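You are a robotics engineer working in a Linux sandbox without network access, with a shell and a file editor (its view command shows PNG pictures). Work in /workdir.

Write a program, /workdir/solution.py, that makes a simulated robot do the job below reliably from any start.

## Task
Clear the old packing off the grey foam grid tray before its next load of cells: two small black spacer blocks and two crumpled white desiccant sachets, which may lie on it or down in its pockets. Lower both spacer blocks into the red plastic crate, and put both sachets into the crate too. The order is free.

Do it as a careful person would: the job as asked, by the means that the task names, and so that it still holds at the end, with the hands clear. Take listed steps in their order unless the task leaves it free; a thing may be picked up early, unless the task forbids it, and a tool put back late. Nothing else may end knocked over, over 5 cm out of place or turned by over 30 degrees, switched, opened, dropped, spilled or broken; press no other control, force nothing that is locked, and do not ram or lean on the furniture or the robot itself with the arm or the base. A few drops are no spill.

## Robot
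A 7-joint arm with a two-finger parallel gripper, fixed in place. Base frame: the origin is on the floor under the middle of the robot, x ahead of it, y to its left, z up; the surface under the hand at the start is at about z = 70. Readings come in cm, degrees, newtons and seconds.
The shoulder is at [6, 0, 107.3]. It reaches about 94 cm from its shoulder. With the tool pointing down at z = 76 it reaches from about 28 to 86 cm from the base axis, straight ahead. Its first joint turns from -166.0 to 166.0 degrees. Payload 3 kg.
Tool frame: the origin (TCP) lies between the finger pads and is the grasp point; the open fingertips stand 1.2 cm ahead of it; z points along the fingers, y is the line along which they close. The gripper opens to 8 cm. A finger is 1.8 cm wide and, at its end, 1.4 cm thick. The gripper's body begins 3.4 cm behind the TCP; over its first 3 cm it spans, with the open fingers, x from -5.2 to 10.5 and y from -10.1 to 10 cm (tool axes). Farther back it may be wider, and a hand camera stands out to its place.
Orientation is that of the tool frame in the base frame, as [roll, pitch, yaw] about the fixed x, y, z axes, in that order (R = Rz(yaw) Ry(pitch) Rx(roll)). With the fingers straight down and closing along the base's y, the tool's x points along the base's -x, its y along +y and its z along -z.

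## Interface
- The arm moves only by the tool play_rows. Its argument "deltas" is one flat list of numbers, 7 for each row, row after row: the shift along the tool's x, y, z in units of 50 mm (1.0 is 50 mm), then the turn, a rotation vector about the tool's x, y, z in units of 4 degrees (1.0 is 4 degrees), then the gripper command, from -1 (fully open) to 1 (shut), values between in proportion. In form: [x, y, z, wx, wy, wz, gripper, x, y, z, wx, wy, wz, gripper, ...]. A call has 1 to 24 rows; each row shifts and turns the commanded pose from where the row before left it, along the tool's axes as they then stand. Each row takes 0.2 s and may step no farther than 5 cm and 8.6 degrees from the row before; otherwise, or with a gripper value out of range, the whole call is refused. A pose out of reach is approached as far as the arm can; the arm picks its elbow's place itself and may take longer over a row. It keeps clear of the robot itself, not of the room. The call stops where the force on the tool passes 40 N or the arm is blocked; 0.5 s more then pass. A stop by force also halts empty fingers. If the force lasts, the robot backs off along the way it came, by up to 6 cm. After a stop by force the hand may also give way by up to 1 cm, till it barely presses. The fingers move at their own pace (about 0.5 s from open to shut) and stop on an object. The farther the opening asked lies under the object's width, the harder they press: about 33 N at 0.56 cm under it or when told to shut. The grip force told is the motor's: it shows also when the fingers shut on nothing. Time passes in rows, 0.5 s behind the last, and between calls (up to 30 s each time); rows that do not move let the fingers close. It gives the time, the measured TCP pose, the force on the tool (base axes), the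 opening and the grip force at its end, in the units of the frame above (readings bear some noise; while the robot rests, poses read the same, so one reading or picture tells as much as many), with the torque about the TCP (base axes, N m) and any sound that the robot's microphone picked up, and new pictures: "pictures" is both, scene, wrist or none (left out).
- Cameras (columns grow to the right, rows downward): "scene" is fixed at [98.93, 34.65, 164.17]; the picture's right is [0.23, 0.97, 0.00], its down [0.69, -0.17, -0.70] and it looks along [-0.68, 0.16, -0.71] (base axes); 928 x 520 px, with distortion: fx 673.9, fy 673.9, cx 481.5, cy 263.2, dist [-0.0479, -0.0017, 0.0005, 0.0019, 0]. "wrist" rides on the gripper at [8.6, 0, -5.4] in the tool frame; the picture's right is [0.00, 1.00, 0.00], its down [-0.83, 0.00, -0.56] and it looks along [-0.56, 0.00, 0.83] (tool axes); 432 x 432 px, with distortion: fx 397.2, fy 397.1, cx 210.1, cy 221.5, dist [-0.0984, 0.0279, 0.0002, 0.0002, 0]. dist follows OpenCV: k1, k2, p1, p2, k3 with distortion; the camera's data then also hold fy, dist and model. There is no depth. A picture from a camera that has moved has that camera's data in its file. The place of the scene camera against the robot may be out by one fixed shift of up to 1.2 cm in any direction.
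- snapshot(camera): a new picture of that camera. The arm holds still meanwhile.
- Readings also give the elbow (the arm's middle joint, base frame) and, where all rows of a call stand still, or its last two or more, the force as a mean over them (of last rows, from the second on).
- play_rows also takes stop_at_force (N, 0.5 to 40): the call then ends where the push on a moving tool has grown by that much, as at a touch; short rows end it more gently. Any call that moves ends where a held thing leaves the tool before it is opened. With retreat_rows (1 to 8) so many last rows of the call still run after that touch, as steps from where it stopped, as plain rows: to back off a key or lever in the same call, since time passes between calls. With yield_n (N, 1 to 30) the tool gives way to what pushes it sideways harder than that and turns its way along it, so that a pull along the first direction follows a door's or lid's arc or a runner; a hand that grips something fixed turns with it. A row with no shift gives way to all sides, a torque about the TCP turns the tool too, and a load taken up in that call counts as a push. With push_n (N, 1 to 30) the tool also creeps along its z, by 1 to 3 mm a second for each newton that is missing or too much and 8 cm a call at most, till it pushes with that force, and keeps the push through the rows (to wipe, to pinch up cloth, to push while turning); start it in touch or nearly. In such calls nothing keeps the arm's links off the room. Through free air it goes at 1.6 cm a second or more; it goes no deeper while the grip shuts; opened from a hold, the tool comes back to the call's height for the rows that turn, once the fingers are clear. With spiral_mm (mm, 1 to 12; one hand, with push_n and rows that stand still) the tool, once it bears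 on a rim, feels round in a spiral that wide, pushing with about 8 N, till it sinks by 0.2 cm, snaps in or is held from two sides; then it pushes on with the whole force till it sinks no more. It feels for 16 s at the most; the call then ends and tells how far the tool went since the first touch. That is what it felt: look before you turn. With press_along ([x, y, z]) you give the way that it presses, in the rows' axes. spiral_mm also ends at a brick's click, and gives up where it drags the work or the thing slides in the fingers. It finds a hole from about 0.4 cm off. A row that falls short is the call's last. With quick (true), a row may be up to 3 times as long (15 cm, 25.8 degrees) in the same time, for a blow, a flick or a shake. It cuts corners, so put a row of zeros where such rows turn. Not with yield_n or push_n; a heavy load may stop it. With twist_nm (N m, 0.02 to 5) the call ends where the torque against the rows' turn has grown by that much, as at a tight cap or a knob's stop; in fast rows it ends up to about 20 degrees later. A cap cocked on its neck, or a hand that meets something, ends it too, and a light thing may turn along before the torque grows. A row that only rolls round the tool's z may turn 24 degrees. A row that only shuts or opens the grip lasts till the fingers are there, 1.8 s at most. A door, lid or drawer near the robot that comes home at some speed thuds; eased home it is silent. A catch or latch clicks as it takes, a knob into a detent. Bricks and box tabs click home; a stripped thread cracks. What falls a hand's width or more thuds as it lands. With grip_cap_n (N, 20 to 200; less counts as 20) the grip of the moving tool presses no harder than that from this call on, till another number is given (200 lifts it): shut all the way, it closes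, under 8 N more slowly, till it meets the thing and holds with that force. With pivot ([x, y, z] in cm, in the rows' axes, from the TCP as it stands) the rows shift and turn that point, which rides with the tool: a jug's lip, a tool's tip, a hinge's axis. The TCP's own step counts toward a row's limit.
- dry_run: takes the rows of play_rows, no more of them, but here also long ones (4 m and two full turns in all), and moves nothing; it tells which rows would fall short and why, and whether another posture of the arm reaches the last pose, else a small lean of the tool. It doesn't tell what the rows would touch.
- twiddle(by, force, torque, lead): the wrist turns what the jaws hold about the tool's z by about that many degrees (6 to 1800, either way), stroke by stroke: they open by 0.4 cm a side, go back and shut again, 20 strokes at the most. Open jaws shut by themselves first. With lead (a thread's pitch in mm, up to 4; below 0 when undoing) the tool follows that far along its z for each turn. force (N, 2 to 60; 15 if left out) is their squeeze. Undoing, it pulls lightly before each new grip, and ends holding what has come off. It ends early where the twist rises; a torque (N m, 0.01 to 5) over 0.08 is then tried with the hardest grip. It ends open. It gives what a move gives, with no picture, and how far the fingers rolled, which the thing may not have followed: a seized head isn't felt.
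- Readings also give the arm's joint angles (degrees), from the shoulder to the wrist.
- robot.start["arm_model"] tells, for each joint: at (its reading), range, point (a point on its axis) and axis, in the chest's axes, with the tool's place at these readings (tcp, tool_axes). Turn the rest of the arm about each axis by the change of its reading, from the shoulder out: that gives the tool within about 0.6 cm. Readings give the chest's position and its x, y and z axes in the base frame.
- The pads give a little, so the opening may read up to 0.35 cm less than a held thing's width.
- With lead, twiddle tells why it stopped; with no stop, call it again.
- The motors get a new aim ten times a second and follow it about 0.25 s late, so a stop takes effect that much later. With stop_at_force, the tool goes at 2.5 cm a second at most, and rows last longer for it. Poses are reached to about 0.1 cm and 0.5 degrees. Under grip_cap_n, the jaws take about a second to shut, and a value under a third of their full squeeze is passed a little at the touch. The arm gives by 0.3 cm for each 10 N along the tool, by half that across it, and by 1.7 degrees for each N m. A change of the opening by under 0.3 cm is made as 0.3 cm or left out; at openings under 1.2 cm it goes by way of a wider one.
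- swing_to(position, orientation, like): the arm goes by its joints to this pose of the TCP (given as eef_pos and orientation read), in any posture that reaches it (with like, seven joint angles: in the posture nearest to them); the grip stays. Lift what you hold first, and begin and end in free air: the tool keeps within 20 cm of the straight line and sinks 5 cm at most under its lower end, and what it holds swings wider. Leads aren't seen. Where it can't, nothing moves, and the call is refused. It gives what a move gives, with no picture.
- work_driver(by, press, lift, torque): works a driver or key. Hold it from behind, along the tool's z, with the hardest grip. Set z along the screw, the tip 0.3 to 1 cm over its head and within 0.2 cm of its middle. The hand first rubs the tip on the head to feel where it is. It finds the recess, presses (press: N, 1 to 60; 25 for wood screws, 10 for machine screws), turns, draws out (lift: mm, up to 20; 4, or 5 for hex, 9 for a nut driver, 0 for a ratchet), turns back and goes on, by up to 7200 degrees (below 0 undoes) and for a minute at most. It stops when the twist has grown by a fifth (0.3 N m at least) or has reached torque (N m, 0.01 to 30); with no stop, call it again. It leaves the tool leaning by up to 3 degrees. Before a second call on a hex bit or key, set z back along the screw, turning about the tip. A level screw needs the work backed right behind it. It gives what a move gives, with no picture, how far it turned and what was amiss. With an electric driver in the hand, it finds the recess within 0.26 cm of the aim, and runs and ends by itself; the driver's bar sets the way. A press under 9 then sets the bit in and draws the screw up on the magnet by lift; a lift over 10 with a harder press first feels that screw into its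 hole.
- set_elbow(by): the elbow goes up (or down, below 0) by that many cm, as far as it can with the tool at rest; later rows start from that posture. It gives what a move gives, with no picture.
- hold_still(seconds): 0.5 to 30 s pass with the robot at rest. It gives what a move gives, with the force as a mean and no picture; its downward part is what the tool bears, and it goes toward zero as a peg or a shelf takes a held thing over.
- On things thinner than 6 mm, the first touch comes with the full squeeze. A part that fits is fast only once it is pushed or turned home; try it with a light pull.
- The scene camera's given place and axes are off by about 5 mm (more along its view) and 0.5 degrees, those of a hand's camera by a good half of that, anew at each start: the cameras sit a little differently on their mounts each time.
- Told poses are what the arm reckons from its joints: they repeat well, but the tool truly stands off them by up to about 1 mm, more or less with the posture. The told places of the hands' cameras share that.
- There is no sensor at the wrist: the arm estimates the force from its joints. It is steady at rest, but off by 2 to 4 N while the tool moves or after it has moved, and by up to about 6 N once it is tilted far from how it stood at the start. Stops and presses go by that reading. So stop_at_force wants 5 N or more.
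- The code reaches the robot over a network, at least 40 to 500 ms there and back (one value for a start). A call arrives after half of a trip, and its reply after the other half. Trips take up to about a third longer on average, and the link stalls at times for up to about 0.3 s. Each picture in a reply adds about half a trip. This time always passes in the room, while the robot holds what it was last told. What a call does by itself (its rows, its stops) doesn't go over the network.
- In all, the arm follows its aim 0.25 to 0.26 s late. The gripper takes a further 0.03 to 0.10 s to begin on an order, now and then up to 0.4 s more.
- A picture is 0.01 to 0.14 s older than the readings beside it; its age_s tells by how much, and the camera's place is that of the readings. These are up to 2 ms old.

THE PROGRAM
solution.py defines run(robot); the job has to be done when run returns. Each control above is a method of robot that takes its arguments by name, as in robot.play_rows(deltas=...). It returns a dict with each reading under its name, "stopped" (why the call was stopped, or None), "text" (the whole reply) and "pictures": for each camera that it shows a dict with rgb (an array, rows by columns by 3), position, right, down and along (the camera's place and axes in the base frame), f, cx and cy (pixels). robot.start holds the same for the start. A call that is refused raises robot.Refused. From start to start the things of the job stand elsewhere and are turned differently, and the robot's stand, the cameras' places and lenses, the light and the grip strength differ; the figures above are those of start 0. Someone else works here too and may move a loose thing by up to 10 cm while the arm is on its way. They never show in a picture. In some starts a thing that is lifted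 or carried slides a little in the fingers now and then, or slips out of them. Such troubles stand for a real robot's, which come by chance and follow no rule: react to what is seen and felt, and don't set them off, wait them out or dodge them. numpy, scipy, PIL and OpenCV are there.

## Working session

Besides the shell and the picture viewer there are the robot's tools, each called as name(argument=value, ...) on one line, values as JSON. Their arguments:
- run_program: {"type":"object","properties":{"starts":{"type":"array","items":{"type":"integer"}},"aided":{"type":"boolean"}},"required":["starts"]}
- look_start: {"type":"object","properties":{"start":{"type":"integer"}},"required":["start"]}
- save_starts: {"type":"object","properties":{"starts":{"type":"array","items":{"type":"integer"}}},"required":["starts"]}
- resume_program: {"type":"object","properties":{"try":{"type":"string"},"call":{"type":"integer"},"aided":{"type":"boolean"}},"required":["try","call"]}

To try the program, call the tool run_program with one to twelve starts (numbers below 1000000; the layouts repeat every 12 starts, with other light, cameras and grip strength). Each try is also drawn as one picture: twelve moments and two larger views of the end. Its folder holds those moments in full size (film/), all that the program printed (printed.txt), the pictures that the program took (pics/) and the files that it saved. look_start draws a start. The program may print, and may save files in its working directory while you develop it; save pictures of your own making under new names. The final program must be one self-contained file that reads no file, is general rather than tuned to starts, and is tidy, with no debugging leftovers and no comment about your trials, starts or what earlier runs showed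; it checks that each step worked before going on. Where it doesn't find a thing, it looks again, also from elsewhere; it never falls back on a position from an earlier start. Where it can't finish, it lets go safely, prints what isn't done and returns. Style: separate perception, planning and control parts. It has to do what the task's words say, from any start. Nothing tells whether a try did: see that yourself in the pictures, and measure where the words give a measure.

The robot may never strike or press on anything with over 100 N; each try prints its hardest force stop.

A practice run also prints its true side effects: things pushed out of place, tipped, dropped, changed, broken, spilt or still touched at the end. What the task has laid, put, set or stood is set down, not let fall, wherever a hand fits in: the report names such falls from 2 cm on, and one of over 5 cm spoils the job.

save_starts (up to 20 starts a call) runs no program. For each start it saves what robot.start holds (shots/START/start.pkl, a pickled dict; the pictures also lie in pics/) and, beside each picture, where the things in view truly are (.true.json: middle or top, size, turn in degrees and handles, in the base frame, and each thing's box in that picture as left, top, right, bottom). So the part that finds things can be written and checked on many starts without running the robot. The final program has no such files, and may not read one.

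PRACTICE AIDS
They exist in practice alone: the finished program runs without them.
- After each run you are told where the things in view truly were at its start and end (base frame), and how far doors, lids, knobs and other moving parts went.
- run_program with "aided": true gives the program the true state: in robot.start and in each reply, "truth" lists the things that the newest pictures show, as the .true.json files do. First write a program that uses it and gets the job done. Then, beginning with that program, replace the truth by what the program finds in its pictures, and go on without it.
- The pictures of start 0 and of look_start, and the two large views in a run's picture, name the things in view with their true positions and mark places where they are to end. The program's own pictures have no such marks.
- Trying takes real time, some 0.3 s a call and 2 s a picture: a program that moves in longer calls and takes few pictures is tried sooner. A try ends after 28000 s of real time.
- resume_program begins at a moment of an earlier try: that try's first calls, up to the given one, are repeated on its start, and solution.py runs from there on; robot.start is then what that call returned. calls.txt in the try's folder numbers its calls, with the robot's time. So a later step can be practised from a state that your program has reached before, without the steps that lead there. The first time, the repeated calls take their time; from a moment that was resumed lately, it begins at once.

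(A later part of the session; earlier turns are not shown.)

View /workdir/dev/sheet.png

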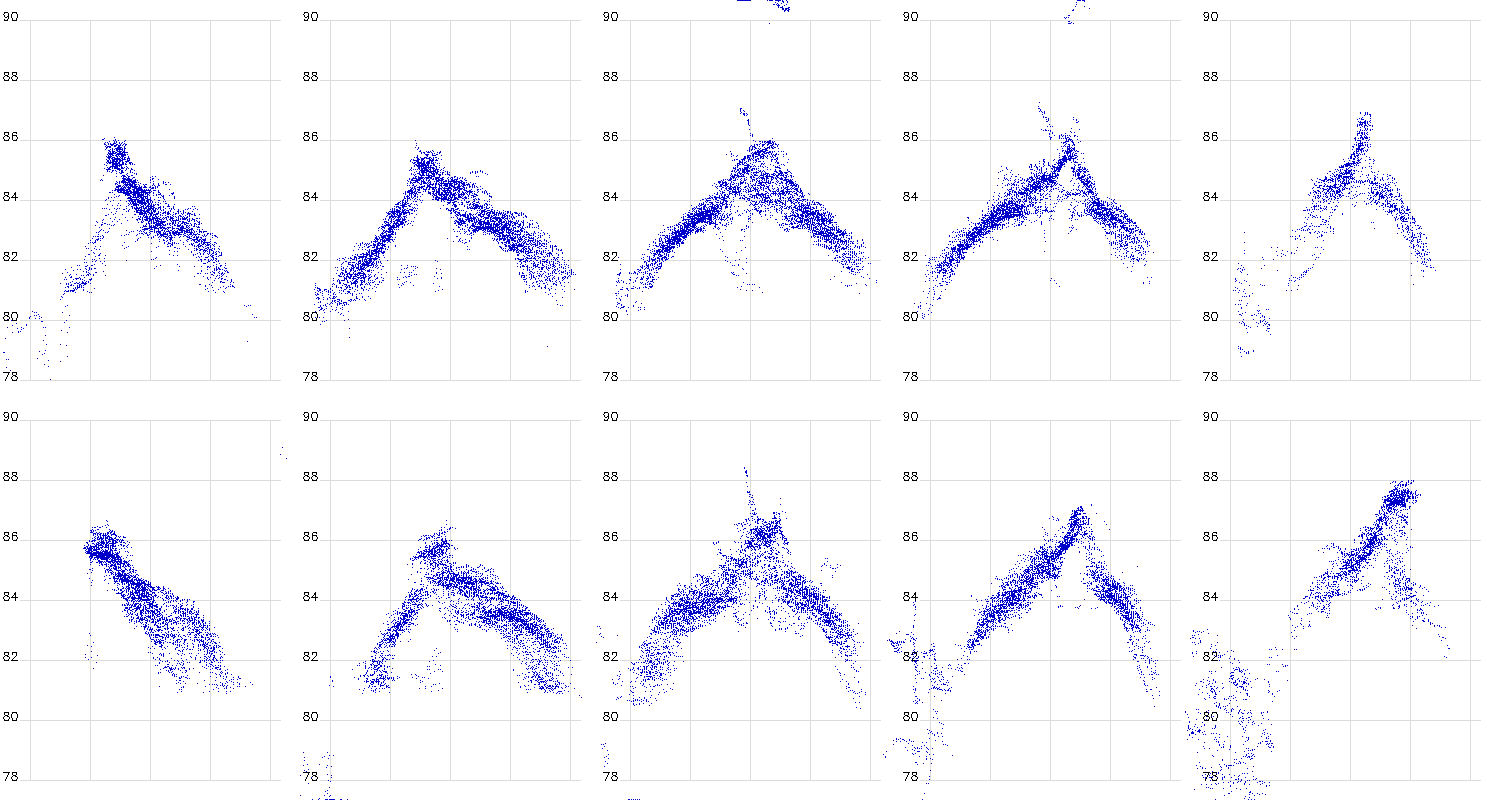

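```bash
cd /workdir; ls; ls dev dev/parts runs; wc -l dev/parts/*; cat dev/parts/00_head.py dev/parts/10_view.py
```

```text
dev
pics
runs
shots
solution.py
start0
dev:
aided1.py
aided2.py
cal.pkl
collect.py
hooktest.py
lib.txt
lib2.txt
load.py
m0.png
m1.png
m2.png
mont.py
mw.png
o.png
o1.py
o2.py
parts
s2.py
sheet.png
sheet.py
t1.py
t2.py
t3.py
t4.py
t5.py
util.py

dev/parts:
00_head.py
10_view.py
11_tray.py
12_crate.py
13_things.py
20_kin.py
30_arm.py

runs:
002_start0
003_start0
003_start1
003_start11
003_start6
004_start6
005_start6
006_start10
007_start10
008_start0
008_start1
008_start10
008_start11
008_start12
008_start2
008_start3
008_start4
008_start5
008_start7
008_start8
008_start9
009_start1
010_start1
011_start6
012_start6
013_start0
013_start1
013_start10
013_start11
013_start18
013_start2
013_start3
013_start4
013_start5
013_start7
013_start8
013_start9
  103 dev/parts/00_head.py
   92 dev/parts/10_view.py
  117 dev/parts/11_tray.py
   79 dev/parts/12_crate.py
  161 dev/parts/13_things.py
   73 dev/parts/20_kin.py
   46 dev/parts/30_arm.py
  671 total
"""Clear two spacer blocks and two desiccant sachets off a foam grid tray into a red crate.

Lengths are in cm and angles in degrees, in the robot's base frame. A pose is an array
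[x, y, z, azimuth, lean, roll]: with the fingers down, the azimuth is the bearing of the tool's -x,
a positive lean tips the fingers toward that bearing, and the roll turns them about it.
"""
from dataclasses import dataclass, field, replace

import cv2
import numpy as np
from scipy import ndimage, optimize
from scipy.spatial import ConvexHull
from scipy.spatial.transform import Rotation

# Sizes of the parts. The tray's u runs across its pockets and its v along them.
POCKET = np.array([7.8, 18.0])
POCKET_PITCH = np.array([12.46, 20.85])
POCKET_DEPTH = 5.7
CRATE_OUTER = np.array([30.0, 40.0])
CRATE_INNER = np.array([26.2, 36.2])
CRATE_HEIGHT = 17.0
CRATE_FLOOR = 1.2
BLOCK = (3.5, 7.0, 2.7)
TABLE_HEIGHT = 70.0
TRAY_THICKNESS = 10.0
WANTED = {"block": 2, "sachet": 2}

# The hand, in the tool's axes.
FULL_OPENING = 8.0
FINGER_TIP = 1.2
FINGER_HALF_WIDTH = 0.9
CAMERA_PLACE = np.array([8.6, 0.0, -5.4])
CAMERA_SLANT = 34.3
TOOL_DOWN = np.diag([-1.0, 1.0, -1.0])
UP = np.array([0.0, 0.0, 1.0, 0.0, 0.0, 0.0])


# ======================================================================================== geometry

def wrap(angle, period=360.0):
    return (angle + period / 2) % period - period / 2


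def heading(angle):
    return np.stack([np.cos(np.radians(angle)), np.sin(np.radians(angle))], axis=-1)


def bearing(vector):
    return np.degrees(np.arctan2(vector[..., 1], vector[..., 0]))


def at_height(xy, z):
    xy = np.asarray(xy, float)
    return np.concatenate([xy, np.broadcast_to(z, xy.shape[:-1])[..., None]], axis=-1)


def combinations(*values):
    """Every combination of the given values, one to a row."""
    return np.stack(np.meshgrid(*values, indexing="ij"), axis=-1).reshape(-1, len(values)).astype(float)


def tool_axes(pose):
    angles = np.asarray(pose, float)[..., 3:] * [1, -1, 1]
    return Rotation.from_euler("ZYX", angles, degrees=True).as_matrix() @ TOOL_DOWN


def pose_with(tool_point, place, angles):
    """The pose or poses with these angles that bring a point of the tool to a place."""
    place, angles = np.broadcast_arrays(np.asarray(place, float), np.asarray(angles, float))
    pose = np.concatenate([place, angles], axis=-1)
    pose[..., :3] -= np.einsum("...ij,...j->...i", tool_axes(pose), np.asarray(tool_point, float))
    return pose


@dataclass(frozen=True, eq=False)
class Frame:
    """A level frame: its origin in the plan and the bearing of its first axis."""
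    centre: np.ndarray
    yaw: float

    def local(self, points):
        return (np.asarray(points)[..., :2] - self.centre) @ heading(np.array([self.yaw, self.yaw + 90])).T

    def world(self, uv):
        return self.centre + np.asarray(uv) @ heading(np.array([self.yaw, self.yaw + 90]))


def reading_to_pose(reply, near_azimuth):
    axes = Rotation.from_euler("xyz", reply["orientation"], degrees=True).as_matrix()
    azimuth, pitch, roll = Rotation.from_matrix(axes @ TOOL_DOWN).as_euler("ZYX", degrees=True)
    return np.array([*reply["eef_pos"], near_azimuth + wrap(azimuth - near_azimuth), -pitch, roll])


def subdivide(waypoints, step, turn):
    """Poses through the waypoints, no more than a step and a turn apart."""
    path = [np.asarray(waypoints[0], float)]
    for goal in waypoints[1:]:
        change = goal - path[-1]
        count = int(np.ceil(max(np.linalg.norm(change[:3]) / step, np.linalg.norm(change[3:]) / turn, 1e-6)))
        path.extend(np.linspace(path[-1], goal, count + 1)[1:])


# ====================================================================================== perception

@dataclass(eq=False)
class View:
    """A picture and the camera that took it; the columns of axes are right, down and along."""
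    rgb: np.ndarray
    position: np.ndarray
    axes: np.ndarray
    lens: tuple

    @classmethod
    def of(cls, picture):
        axes = np.column_stack([picture[name] for name in ("right", "down", "along")])
        lens = (picture["f"], picture.get("fy", picture["f"]), picture["cx"], picture["cy"],
                *picture.get("dist", np.zeros(5)))
        return cls(np.asarray(picture["rgb"]), np.asarray(picture["position"], float), axes, lens)

    def remounted(self, error):
        """The view with a mounting error put right: a shift and a rotation vector in camera axes."""
        turn = Rotation.from_rotvec(error[3:], degrees=True).as_matrix()
        return replace(self, position=self.position + self.axes @ error[:3], axes=self.axes @ turn)

    def project(self, points):
        fx, fy, cx, cy, k1, k2, p1, p2, k3 = self.lens
        local = (points - self.position) @ self.axes
        x, y = np.moveaxis(np.clip(local[..., :2] / np.maximum(local[..., 2:], 1e-3), -1.2, 1.2), -1, 0)
        r2 = x * x + y * y
        radial = 1 + r2 * (k1 + r2 * (k2 + r2 * k3))
        return np.stack([fx * (x * radial + 2 * p1 * x * y + p2 * (r2 + 2 * x * x)) + cx,
                         fy * (y * radial + 2 * p2 * x * y + p1 * (r2 + 2 * y * y)) + cy], axis=-1)

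    def on_level(self, pixels, z):
        """Where the rays through these pixels meet a level."""
        fx, fy, cx, cy, *distortion = self.lens
        matrix = np.array([[fx, 0, cx], [0, fy, cy], [0, 0, 1.0]])
        flat = cv2.undistortPoints(np.asarray(pixels, float).reshape(-1, 1, 2), matrix, np.array(distortion))
        rays = at_height(flat[:, 0], 1.0) @ self.axes.T
        return self.position + rays * ((z - self.position[2]) / rays[:, 2])[:, None]

    def sample(self, points, image=None):
        """The picture's values at a two-dimensional array of points."""
        pixels = self.project(points).astype(np.float32)
        image = self.rgb if image is None else image
        return cv2.remap(image, pixels, None, cv2.INTER_LINEAR, borderMode=cv2.BORDER_REPLICATE)

    def shows(self, points, border=3):
        """Which points fall inside the picture and clear of the open fingers."""
        column, row = np.moveaxis(self.project(points), -1, 0)
        height, width = self.rgb.shape[:2]
        inside = (column > border) & (column < width - border) & (row > border) & (row < height - border)
        local = (points - self.position) @ self.axes
        fingers = (np.abs(local[..., 0]) > 0.30 * local[..., 2]) & (local[..., 1] > 0.235 * local[..., 2])
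        return inside & ~fingers

    def grey(self, blur=0.6):
        return cv2.GaussianBlur(self.rgb.astype(np.float32).mean(axis=2), (0, 0), blur)

    def brightness(self):
        """The level of the picture's well lit parts."""
        return float(np.percentile(self.rgb[::4, ::4].mean(axis=2), 85))


@dataclass(eq=False)
class Cloud:
    """Points measured by stereo, laid out as a picture, with their colours and the two views."""
    points: np.ndarray
    colours: np.ndarray
    valid: np.ndarray
    views: tuple


def stereo(left, right, nearest=13.0):
    """The cloud from two views a small step apart along the picture's rows."""
    base = right.position - left.position
    across = base / np.linalg.norm(base)
    down = np.cross(left.axes[:, 2], across)
    down /= np.linalg.norm(down)
    focal, (height, width) = left.lens[0], left.rgb.shape[:2]
    reach = focal * np.linalg.norm(base)
    span = 16 * int(np.ceil(reach / nearest / 16))
    column, row = np.meshgrid(np.arange(-span, width) - width / 2, np.arange(height) - height / 2)
    rays = (column[..., None] * across + row[..., None] * down) / focal + np.cross(across, down)
    images = [view.sample(view.position + rays, cv2.GaussianBlur(view.rgb, (0, 0), 0.6)) for view in (left, right)]
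    matcher = cv2.StereoSGBM_create(0, span, 5, P1=300, P2=2400, disp12MaxDiff=1, preFilterCap=31,
                                    uniquenessRatio=8, speckleWindowSize=120, speckleRange=1,
                                    mode=cv2.STEREO_SGBM_MODE_HH)
    disparity = matcher.compute(*images)[:, span:] / 16.0
    points = left.position + rays[:, span:] * (reach / np.maximum(disparity, 1.0))[..., None]
    valid = (disparity > 1) & (points[..., 2] > TABLE_HEIGHT - 10) & left.shows(points) & right.shows(points)
    return Cloud(points, images[0][:, span:].astype(np.float32), valid, (left, right))
```

```bash
cd /workdir; cat dev/parts/11_tray.py dev/parts/12_crate.py
```

```text
@dataclass(frozen=True, eq=False)
class Tray(Frame):
    """The grid of pockets, centred on one of them, and the height of the foam's top."""
    top: float

    def pocket_index(self, points):
        return np.round(self.local(points) / POCKET_PITCH)

    def pocket_offset(self, points):
        return wrap(self.local(points), POCKET_PITCH)

    def in_pocket(self, points, margin=0.0):
        return np.all(np.abs(self.pocket_offset(points)) < POCKET / 2 - margin, axis=-1)

    def height(self, points, margin=0.0):
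        return self.top - POCKET_DEPTH * self.in_pocket(points, margin)


def find_tray(cloud):
    """The tray from the two levels and the period of its pockets, or None."""
    points = cloud.points[cloud.valid & ~is_red(cloud.colours)][::7]
    levels = TABLE_HEIGHT + TRAY_THICKNESS + np.arange(-5.0, 5.0, 0.1)
    counts = [np.sum(np.abs(points[:, 2] - level) < 0.4) for level in levels]
    top = points[np.abs(points[:, 2] - levels[np.argmax(counts)]) < 0.8]
    if len(top) < 500:
        return None
    level = float(np.median(top[:, 2]))
    floor = points[np.abs(points[:, 2] - level + POCKET_DEPTH) < 0.8]
    if len(floor) < 200:
        return None

    def candidate(yaw):
        frame = Frame(floor[:, :2].mean(axis=0), yaw)
        waves = [np.exp(2j * np.pi * frame.local(part) / POCKET_PITCH).mean(axis=0) for part in (floor, top)]
        return Tray(frame.world(np.angle(waves[0] - waves[1]) / (2 * np.pi) * POCKET_PITCH), yaw, level)

    def agreement(tray):
        return tray.in_pocket(floor).mean() - tray.in_pocket(top).mean()

    tray = max((candidate(yaw) for yaw in np.arange(-90.0, 90.0, 1.5)), key=agreement)
    tray = max((Tray(tray.world(step[:2]), tray.yaw + step[2], level)
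                for step in combinations(np.arange(-1.5, 1.6, 0.3), np.arange(-2, 2.1, 0.4), (-1.5, 0, 1.5))),
               key=agreement)
    return tray if agreement(tray) > 0.6 else None


def refine_tray(tray, views, around, span=1.0, turn=2.0):
    """The tray laid more exactly on the rims of the pockets that the views show around a place."""
    offsets = np.arange(-span - 0.5, span + 0.51, 0.05)
    home = tray.pocket_index(around)
    centre = home * POCKET_PITCH
    found = []
    for view in views:
        shade = np.log(view.grey() + 8)
        for *index, axis, side in combinations(range(-2, 3), range(-1, 2), (0, 1), (-1, 1)):
            normal = np.eye(2)[int(axis)] * side
            tangent = np.abs(normal[::-1])
            for part in (-0.22, 0.22):
                middle = (home + index) * POCKET_PITCH + normal * (POCKET / 2 + 0.15) + tangent * POCKET * part
                run = np.linspace(-0.2, 0.2, 24)[:, None, None] * tangent * POCKET
                points = at_height(tray.world(middle + run + offsets[:, None] * normal), tray.top)
                if not view.shows(points).all():
                    continue
                slope = np.median(ndimage.gaussian_filter1d(view.sample(points, shade), 1.5, order=1), axis=0)
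                peak = 10 + np.argmax(slope[10:-10])
                if slope[peak] > 0.012:
                    arm = middle - centre
                    found.append([*normal, np.radians(arm[0] * normal[1] - arm[1] * normal[0]), offsets[peak]])
    if len(found) < 6:
        return tray
    found = np.array(found)
    step = np.zeros(3)
    for scale in (0.5, 0.15, 0.06):
        step = optimize.least_squares(
            lambda s: np.r_[found[:, :3] @ s - found[:, 3], 0.05 * s / [span, span, turn]],
            step, loss="cauchy", f_scale=scale).x
    return Tray(tray.world(centre + step[:2]), tray.yaw + step[2], tray.top)


def calibrate(views, tray, around):
    """The hand camera's mounting error and the tray's height, from the foam's speckle seen from several sides."""
    cell, half, search = 0.06, 22, 28
    ticks = np.arange(-14, 14, cell)
    plan = at_height(tray.world(tray.local(around) + np.stack(np.meshgrid(ticks, ticks), axis=-1)), tray.top)
    flats = [view.sample(plan, view.grey()) for view in views]
    flats = [flat - cv2.GaussianBlur(flat, (0, 0), 6) for flat in flats]
    usable = [ndimage.minimum_filter(view.shows(plan) & ~tray.in_pocket(plan, -0.1), 2 * half + 1) for view in views]
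    edge, matches = half + search, [[] for _ in views]
    for row, column in combinations(*[range(edge, len(ticks) - edge, 14)] * 2).astype(int):
        patch = flats[0][row - half:row + half + 1, column - half:column + half + 1]
        for k in range(1, len(views)):
            if usable[0][row, column] and usable[k][row, column]:
                window = flats[k][row - edge:row + edge + 1, column - edge:column + edge + 1]
                scores = cv2.matchTemplate(window, patch, cv2.TM_CCOEFF_NORMED)
                if scores.max() > 0.5:
                    weights = np.maximum(scores - 0.9 * scores.max(), 0)
                    shift = (np.array(ndimage.center_of_mass(weights))[::-1] - search) * cell
                    twin = at_height(tray.world(tray.local(plan[row, column]) + shift), tray.top)
                    matches[k].append([views[0].project(plan[row, column]), views[k].project(twin)])
    pairs = [(view, np.array(pixels)) for view, pixels in zip(views, matches) if len(pixels) >= 8]
    if len(pairs) < 2:
        return None

    def misfit(unknown):
        error, top = unknown[:6], tray.top + unknown[6]
        gaps = [views[0].remounted(error).on_level(pixels[:, 0], top) - view.remounted(error).on_level(pixels[:, 1], top)
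                for view, pixels in pairs]
        return np.r_[np.vstack(gaps)[:, :2].ravel(), 0.15 * unknown]

    unknown = np.zeros(7)
    for scale in (0.5, 0.05):
        unknown = optimize.least_squares(misfit, unknown, loss="soft_l1", f_scale=scale, diff_step=None).x
    if np.median(np.abs(misfit(unknown))) > 0.1:
        return None
    return unknown[:6], tray.top + unknown[6]


@dataclass(frozen=True, eq=False)
class Crate(Frame):
    """The crate, with its short side along the first axis, and the height that it stands at."""
    base: float

    @property
    def floor(self):
        return self.base + CRATE_FLOOR

    @property
    def rim(self):
        return self.base + CRATE_HEIGHT

    def covers(self, points, margin=0.0):
        return np.all(np.abs(self.local(points)) < CRATE_OUTER / 2 + margin, axis=-1)

    def holds(self, points, margin=0.0):
        return np.all(np.abs(self.local(points)) < CRATE_INNER / 2 - margin, axis=-1)

    def outside(self, points, eye):
        """How far points on the rim's level lie outside the crate's outline as seen from the eye."""
        corners = combinations((-0.5, 0.5), (-0.5, 0.5))
        foot = self.world(corners * (CRATE_OUTER - 2.0))
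        foot = eye[:2] + (foot - eye[:2]) * (eye[2] - self.rim) / (eye[2] - self.base)
        sides = ConvexHull(np.vstack([self.world(corners * CRATE_OUTER), foot])).equations
        return (points[:, :2] @ sides[:, :2].T + sides[:, 2]).max(axis=1)


def is_red(colours):
    red, green, blue = np.moveaxis(np.asarray(colours, np.float32), -1, 0)
    return (red > 1.65 * green + 4) & (red > 1.5 * blue + 4) & (green < 1.6 * blue + 6)


def red_outline(view):
    """The pixels on the convex outline of the largest red patch, or None."""
    mask = is_red(cv2.GaussianBlur(view.rgb, (0, 0), 0.8))
    labels, count = ndimage.label(ndimage.binary_opening(mask, iterations=1), np.ones((3, 3)))
    sizes = np.bincount(labels.ravel())[1:]
    if count == 0 or sizes.max() < 1500:
        return None
    contour = max(cv2.findContours(np.uint8(labels == 1 + sizes.argmax()), cv2.RETR_EXTERNAL, cv2.CHAIN_APPROX_NONE)[0], key=len)
    pixels = contour[::3, 0].astype(float)
    sides = ConvexHull(contour[:, 0]).equations
    on_hull = (pixels @ sides[:, :2].T + sides[:, 2]).max(axis=1) > -4
    inside = np.all((pixels > 3) & (pixels < np.array(mask.shape[::-1]) - 4), axis=1)
    return pixels[on_hull & inside]


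def fit_crate(views, base, guess=None, in_hand=True):
    """The crate whose outline matches the red in the views, or None."""
    seen = []
    for view in views:
        pixels = red_outline(view)
        if pixels is not None and len(pixels) > 10 and view.position[2] > base + CRATE_HEIGHT + 5:
            points = view.on_level(pixels, base + CRATE_HEIGHT)
            seen.append((points[view.shows(points)] if in_hand else points, view.position))
    if sum(len(points) for points, _ in seen) < 40:
        return None
    if guess is None:
        middle = seen[0][0][:, :2]
        starts = [np.r_[(middle.min(axis=0) + middle.max(axis=0)) / 2, yaw] for yaw in range(-90, 90, 20)]
    else:
        starts = [np.r_[guess.centre, guess.yaw]]

    def misfit(unknown, start):
        crate = Crate(unknown[:2], unknown[2], base)
        return np.concatenate([crate.outside(points, eye) for points, eye in seen] + [0.1 * (unknown - start)])

    fits = []
    for start in starts:
        unknown = start
        for scale in (2.0, 0.3):
            fit = optimize.least_squares(misfit, unknown, args=(start,), loss="cauchy", f_scale=scale)
            unknown = fit.x
        fits.append(fit)
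    best = min(fits, key=lambda fit: fit.cost)
    return Crate(best.x[:2], best.x[2], base) if np.mean(np.abs(best.fun) < 1.0) > 0.5 else None
```

```bash
cd /workdir; cat dev/parts/13_things.py dev/parts/20_kin.py dev/parts/30_arm.py
```

```text
@dataclass(frozen=True, eq=False)
class Block(Frame):
    """A block at rest: its size along the frame's axes and upward, and the level under it."""
    size: tuple
    base: float
    score: float = 0.0
    kind = "block"

    @property
    def top(self):
        return self.base + self.size[2]

    @property
    def points(self):
        ticks = [np.linspace(-side / 2, side / 2, int(side / 0.25) + 1) for side in self.size[:2]]
        return at_height(self.world(combinations(*ticks)), self.top)


@dataclass(frozen=True, eq=False)
class Sachet(Frame):
    """A sachet: its long direction and the points seen on it."""
    points: np.ndarray
    kind = "sachet"

    @property
    def top(self):
        return float(np.percentile(self.points[:, 2], 99))


def visible(view, tray, points):
    """Which points the view shows, allowing for the walls of the pockets."""
    rise = (tray.top - points[..., 2:]) / (view.position[2] - points[..., 2:])
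    exits = points + (view.position - points) * rise
    over_pocket = tray.in_pocket(exits, -0.1) & np.all(tray.pocket_index(exits) == tray.pocket_index(points), axis=-1)
    return view.shows(points) & ((rise[..., 0] <= 0) | over_pocket)


def outline_scores(views, tray, block, radius, yaws, cell):
    """For each yaw, the places tried around a block and how much each looks like its top."""
    count = int((radius + 4.5) / cell)
    ticks = cell * np.arange(-count, count + 1)
    grid = np.stack(np.meshgrid(ticks, ticks), axis=-1)
    near = np.linalg.norm(grid, axis=-1) <= radius
    plan = at_height(block.centre + grid, block.top)
    flats = []
    for view in views:
        colours = view.sample(plan, cv2.GaussianBlur(view.rgb.astype(np.float32), (0, 0), 0.7))
        shade = np.log(colours.mean(axis=2) / view.brightness() + 0.06)
        shown = ndimage.minimum_filter(visible(view, tray, plan), 2 * round(0.15 / cell) + 1)
        flats.append(np.dstack([shade, shown, is_red(colours)]).astype(np.float32))

    def average(values, shown, across, along):
        box = tuple(2 * int(length / cell / 2) + 1 for length in (across, along))
        share = cv2.blur(shown, box)
        return cv2.blur(values * shown, box) / np.maximum(share, 1e-3), share

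    def edges(shade, shown, width, length):
        slope = ndimage.gaussian_filter1d(average(shade, shown, 0, 1.0)[0], max(0.6, 0.07 / cell), axis=1, order=1)
        strength = np.abs(slope) / cell
        edge, share = average(strength / (strength + 0.25), shown, 0, 0.9 * length)
        edge = 0.4 + (edge - 0.4) * np.minimum(2 * share, 1)
        shift = round((width / 2 - 0.04) / cell)
        return np.roll(edge, shift, axis=1) * np.roll(edge, -shift, axis=1)

    width, length = block.size[:2]
    for yaw in yaws:
        turn = cv2.getRotationMatrix2D((count, count), float(yaw), 1.0)
        total = 0.0
        for flat in flats:
            shade, shown, red = cv2.split(cv2.warpAffine(flat, turn, flat.shape[:2]))
            mean, share = average(shade, shown, width - 0.9, length - 0.9)
            rough = np.sqrt(np.abs(average(shade * shade, shown, width - 0.9, length - 0.9)[0] - mean * mean))
            outline = np.abs(edges(shade, shown, width, length) * edges(shade.T, shown.T, length, width).T) ** 0.25
            total += (outline - np.maximum(rough - 0.05, 0) - 2 * np.maximum(mean + 0.15, 0)
                      - average(red, shown, width - 0.9, length - 0.9)[0] - np.maximum(0.4 - share, 0))
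        yield yaw, Frame(block.centre, yaw).world(grid[near]), total[near] / len(flats)


def sharpen_block(views, tray, block):
    """The best match for a block's top close to where it is thought to be."""
    for cell, radius, turns in ((0.1, 0.5, np.arange(-6, 7, 2.0)), (0.04, 0.2, np.arange(-1.5, 1.6, 0.75))):
        block = max((replace(block, centre=places[scores.argmax()], yaw=yaw, score=float(scores.max()))
                     for yaw, places, scores in outline_scores(views, tray, block, radius, block.yaw + turns, cell)),
                    key=lambda match: match.score)
    return block


def side_brightness(views, tray, block):
    """How bright the block's visible sides are against the picture; a real block's are nearly black."""
    values = []
    for axis, sign in combinations((0, 1), (-1, 1)):
        normal = np.eye(2)[int(axis)] * sign
        spots = combinations(np.linspace(-0.35, 0.35, 9), np.linspace(0.25, 0.75, 5))
        points = at_height(block.world((normal / 2 + spots[:, :1] * normal[::-1]) * block.size[:2]),
                           block.base + spots[:, 1] * block.size[2])[None]
        for view in views:
            eye = view.position - points.mean(axis=(0, 1))
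            if block.local(view.position) @ normal - block.size[int(axis)] / 2 > 0.15 * np.linalg.norm(eye):
                values.extend(view.sample(points, view.grey())[visible(view, tray, points)] / view.brightness())
    return np.percentile(values, 70) if len(values) > 15 else 0.4


def find_blocks(views, tray, centre, radius, supports):
    """Blocks around a place. Supports are pairs of a level and a test of where a thing can rest on it."""
    width, length, height = BLOCK
    matches = []
    for base, rests in supports:
        for size in ((width, length, height), (height, length, width), (height, width, length)):
            peaks = []
            for yaw, places, scores in outline_scores(views, tray, Block(centre, 0, size, base), radius, range(0, 180, 9), 0.2):
                good = np.flatnonzero(scores > 0.42)
                corners = Frame(np.zeros(2), yaw).world(combinations((-0.5, 0.5), (-0.5, 0.5)) * size[:2])
                good = good[rests(places[good], places[good, None] + corners)]
                peaks += [Block(places[k], yaw, size, base, float(scores[k])) for k in good]
            for peak in best_apart(peaks, 1.5)[:5]:
                if side_brightness(views, tray, peak) < 0.55:
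                    match = sharpen_block(views, tray, peak)
                    doubt = 0.5 * max(side_brightness(views, tray, match) - 0.35, 0) + 0.12 * (size[2] == length)
                    matches.append(replace(match, score=match.score - doubt))
    return [block for block in best_apart(matches, 5.0) if block.score > 0.5]


def best_apart(blocks, distance):
    kept = []
    for block in sorted(blocks, key=lambda block: -block.score):
        if all(np.linalg.norm(block.centre - other.centre) > distance for other in kept):
            kept.append(block)
    return kept


def find_sachets(cloud, ground, top):
    """Pale, blue-printed lumps that stand proud of the ground, a function that gives its height."""
    points, colours = cloud.points[cloud.valid], cloud.colours[cloud.valid]
    red = is_red(colours)
    shade = colours.mean(axis=1) / cloud.views[0].brightness()
    lit = ~red & (shade > 0.6)
    if lit.sum() < 200:
        return []
    balanced = colours / np.median(colours[lit], axis=0)
    printed = balanced[:, 2] > 1.2 * balanced[:, 0]
    raised = ~red & (shade > 0.35) & (points[:, 2] > ground(points) + 0.9) & (points[:, 2] < top + 13.5)
    if raised.sum() < 200:
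        return []
    points, shade, printed, cell = points[raised], shade[raised], printed[raised], 0.4
    cells = tuple(((points[:, :2] - points[:, :2].min(axis=0)) / cell + 4).astype(int).T)
    counts = np.zeros([index.max() + 5 for index in cells])
    np.add.at(counts, cells, 1)
    solid = ndimage.binary_opening(ndimage.binary_closing(counts >= 3, iterations=2), iterations=2)
    labels, count = ndimage.label(solid)
    sachets = []
    for label in range(1, count + 1):
        mine = ndimage.binary_dilation(labels == label, iterations=2)[cells]
        area = np.sum(labels == label) * cell ** 2
        if 15 < area < 220 and np.median(shade[mine]) > 0.55 and 0.015 < printed[mine].mean() < 0.45:
            spread = np.cov(np.argwhere(labels == label).T)
            frame = Frame(np.zeros(2), float(bearing(np.linalg.eigh(spread)[1][:, 1])))
            middle = np.percentile(frame.local(points[mine]), (2, 98), axis=0).mean(axis=0)
            sachets.append(Sachet(frame.world(middle), frame.yaw, points[mine]))
    return sachets


class Kinematics:
    """The arm's chain, to foresee its reach, its joint limits and the place of its wrist."""

    LONGEST_REACH = 70.6
    WRIST_BEHIND = 20.7
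    WRIST_ASIDE = 8.8

    def __init__(self, start):
        model, chest = start["arm_model"], np.array(start["chest axes"])
        self.at = np.array(model["at"])
        self.limits = np.array(model["range"]) + [4.0, -4.0]
        self.points = np.array(model["point"]) @ chest + start["chest position"]
        self.axes = np.array(model["axis"]) @ chest
        self.tcp = np.array(model["tcp"]) @ chest + start["chest position"]
        self.tool = tool_axes(reading_to_pose(start, 0.0))
        self.shoulder = self.points[1]

    def chain(self, joints):
        """Points on the joints' axes, those axes, the TCP and the tool's axes."""
        steps = Rotation.from_rotvec(self.axes * np.radians(joints - self.at)[:, None]).as_matrix()
        turn, shift, points, axes = np.eye(3), np.zeros(3), [], []
        for point, axis, step in zip(self.points, self.axes, steps):
            points.append(turn @ point + shift)
            axes.append(turn @ axis)
            turn = turn @ step
            shift = points[-1] - turn @ point
        return np.array(points), np.array(axes), turn @ self.tcp + shift, turn @ self.tool

    def within_reach(self, poses):
        """A quick test of the distance from the shoulder to the wrist."""
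        fingers = tool_axes(poses)[..., 2]
        span = poses[..., :3] - self.WRIST_BEHIND * fingers - self.shoulder
        along = np.sum(span * fingers, axis=-1)
        aside = np.linalg.norm(np.cross(span, fingers), axis=-1) - self.WRIST_ASIDE
        distance = np.hypot(along, aside)
        return (distance < self.LONGEST_REACH) & (distance > 24.0)

    def unwind(self, poses, pose, joints):
        """The same poses with the azimuth that keeps the last joint nearest its middle."""
        poses = np.array(poses, float)
        swing = bearing(poses[..., :2] - self.shoulder[:2]) - bearing(pose[:2] - self.shoulder[:2])
        middle = pose[3] + wrap(swing) + joints[6] - self.limits[6].mean()
        poses[..., 3] = middle + wrap(poses[..., 3] - middle)
        return poses

    def follow(self, path, joints):
        """The joint angles along a path, or None where the arm could not follow it."""
        trail = []
        for pose, tool in zip(path, tool_axes(path)):
            for _ in range(8):
                points, axes, tcp, turn = self.chain(joints)
                error = np.r_[pose[:3] - tcp, 30.0 * Rotation.from_matrix(tool @ turn.T).as_rotvec()]
                if np.linalg.norm(error) < 0.3:
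                    break
                jacobian = np.vstack([np.cross(axes, tcp - points).T, 30.0 * axes.T])
                step = jacobian.T @ np.linalg.solve(jacobian @ jacobian.T + 4.0 * np.eye(6), error)
                joints = joints + np.degrees(step)
            else:
                return None
            excess = np.maximum(self.limits[:, 0] - joints, joints - self.limits[:, 1])
            trail.append((joints, excess.max()))
        allowed = max(trail[0][1], 0.0) + 0.5
        return np.array([q for q, _ in trail]) if all(e <= allowed for _, e in trail) else None

    def wrist_balls(self, joints):
        """Centres and radii of balls that cover the wrist and the forearm."""
        points, axes, _, _ = self.chain(joints)
        wrist, side, forearm = points[5], axes[5], -axes[4]
        balls = ((0, 0, 5.2), (0, 4.5, 5.0), (0, 9.0, 4.7), (7, 9.0, 4.0), (14, 6.0, 5.0), (22, 2.0, 6.5))
        return (np.array([wrist + back * forearm + left * side for back, left, _ in balls]),
                np.array([radius for _, _, radius in balls]))


# ========================================================================================= control

class Arm:
    """Moves the hand along paths of poses and keeps the latest readings."""

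    def __init__(self, robot):
        self.robot = robot
        self.opening = FULL_OPENING
        self._read(robot.start, 0.0)

    def _read(self, reply, azimuth):
        self.pose = reading_to_pose(reply, azimuth)
        self.joints = np.array(reply["joint angles"], float)
        self.width = reply["grip_width"]
        self.stopped = reply["stopped"]

    def _play(self, rows, azimuth, **options):
        deltas = [float(value) for row in rows for value in row]
        self._read(self.robot.play_rows(deltas=deltas, **options), azimuth)
        return not self.stopped

    def move(self, *waypoints, step=4.0, **options):
        """Go through the waypoints; False where the motion was stopped."""
        path = subdivide([self.pose, *waypoints], step, 7.5)
        axes = tool_axes(path)
        shifts = np.einsum("nji,nj->ni", axes[:-1], np.diff(path[:, :3], axis=0))
        turns = Rotation.from_matrix(axes[:-1].transpose(0, 2, 1) @ axes[1:]).as_rotvec(degrees=True)
        rows = np.column_stack([shifts / 5, turns / 4, np.full(len(shifts), 1 - self.opening / 4)])
        for first in range(0, len(rows), 24):
            if not self._play(rows[first:first + 24], path[first:first + 25, 3].mean(), **options):
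                return False
        return True

    def is_at(self, pose, tolerance=0.4):
        return np.linalg.norm(self.pose[:3] - pose[:3]) < tolerance and np.abs(self.pose - pose)[3:].max() < 3

    def set_opening(self, opening, ramp=1):
        """Open or close the fingers, over so many rows."""
        openings = np.r_[np.linspace(min(self.opening, FULL_OPENING), opening, ramp + 1)[1:], opening, opening]
        self.opening = opening
        return self._play([[0, 0, 0, 0, 0, 0, 1 - width / 4] for width in openings], self.pose[3])

    def picture(self, camera="wrist"):
        return self.robot.snapshot(camera=camera)["pictures"][camera]
```

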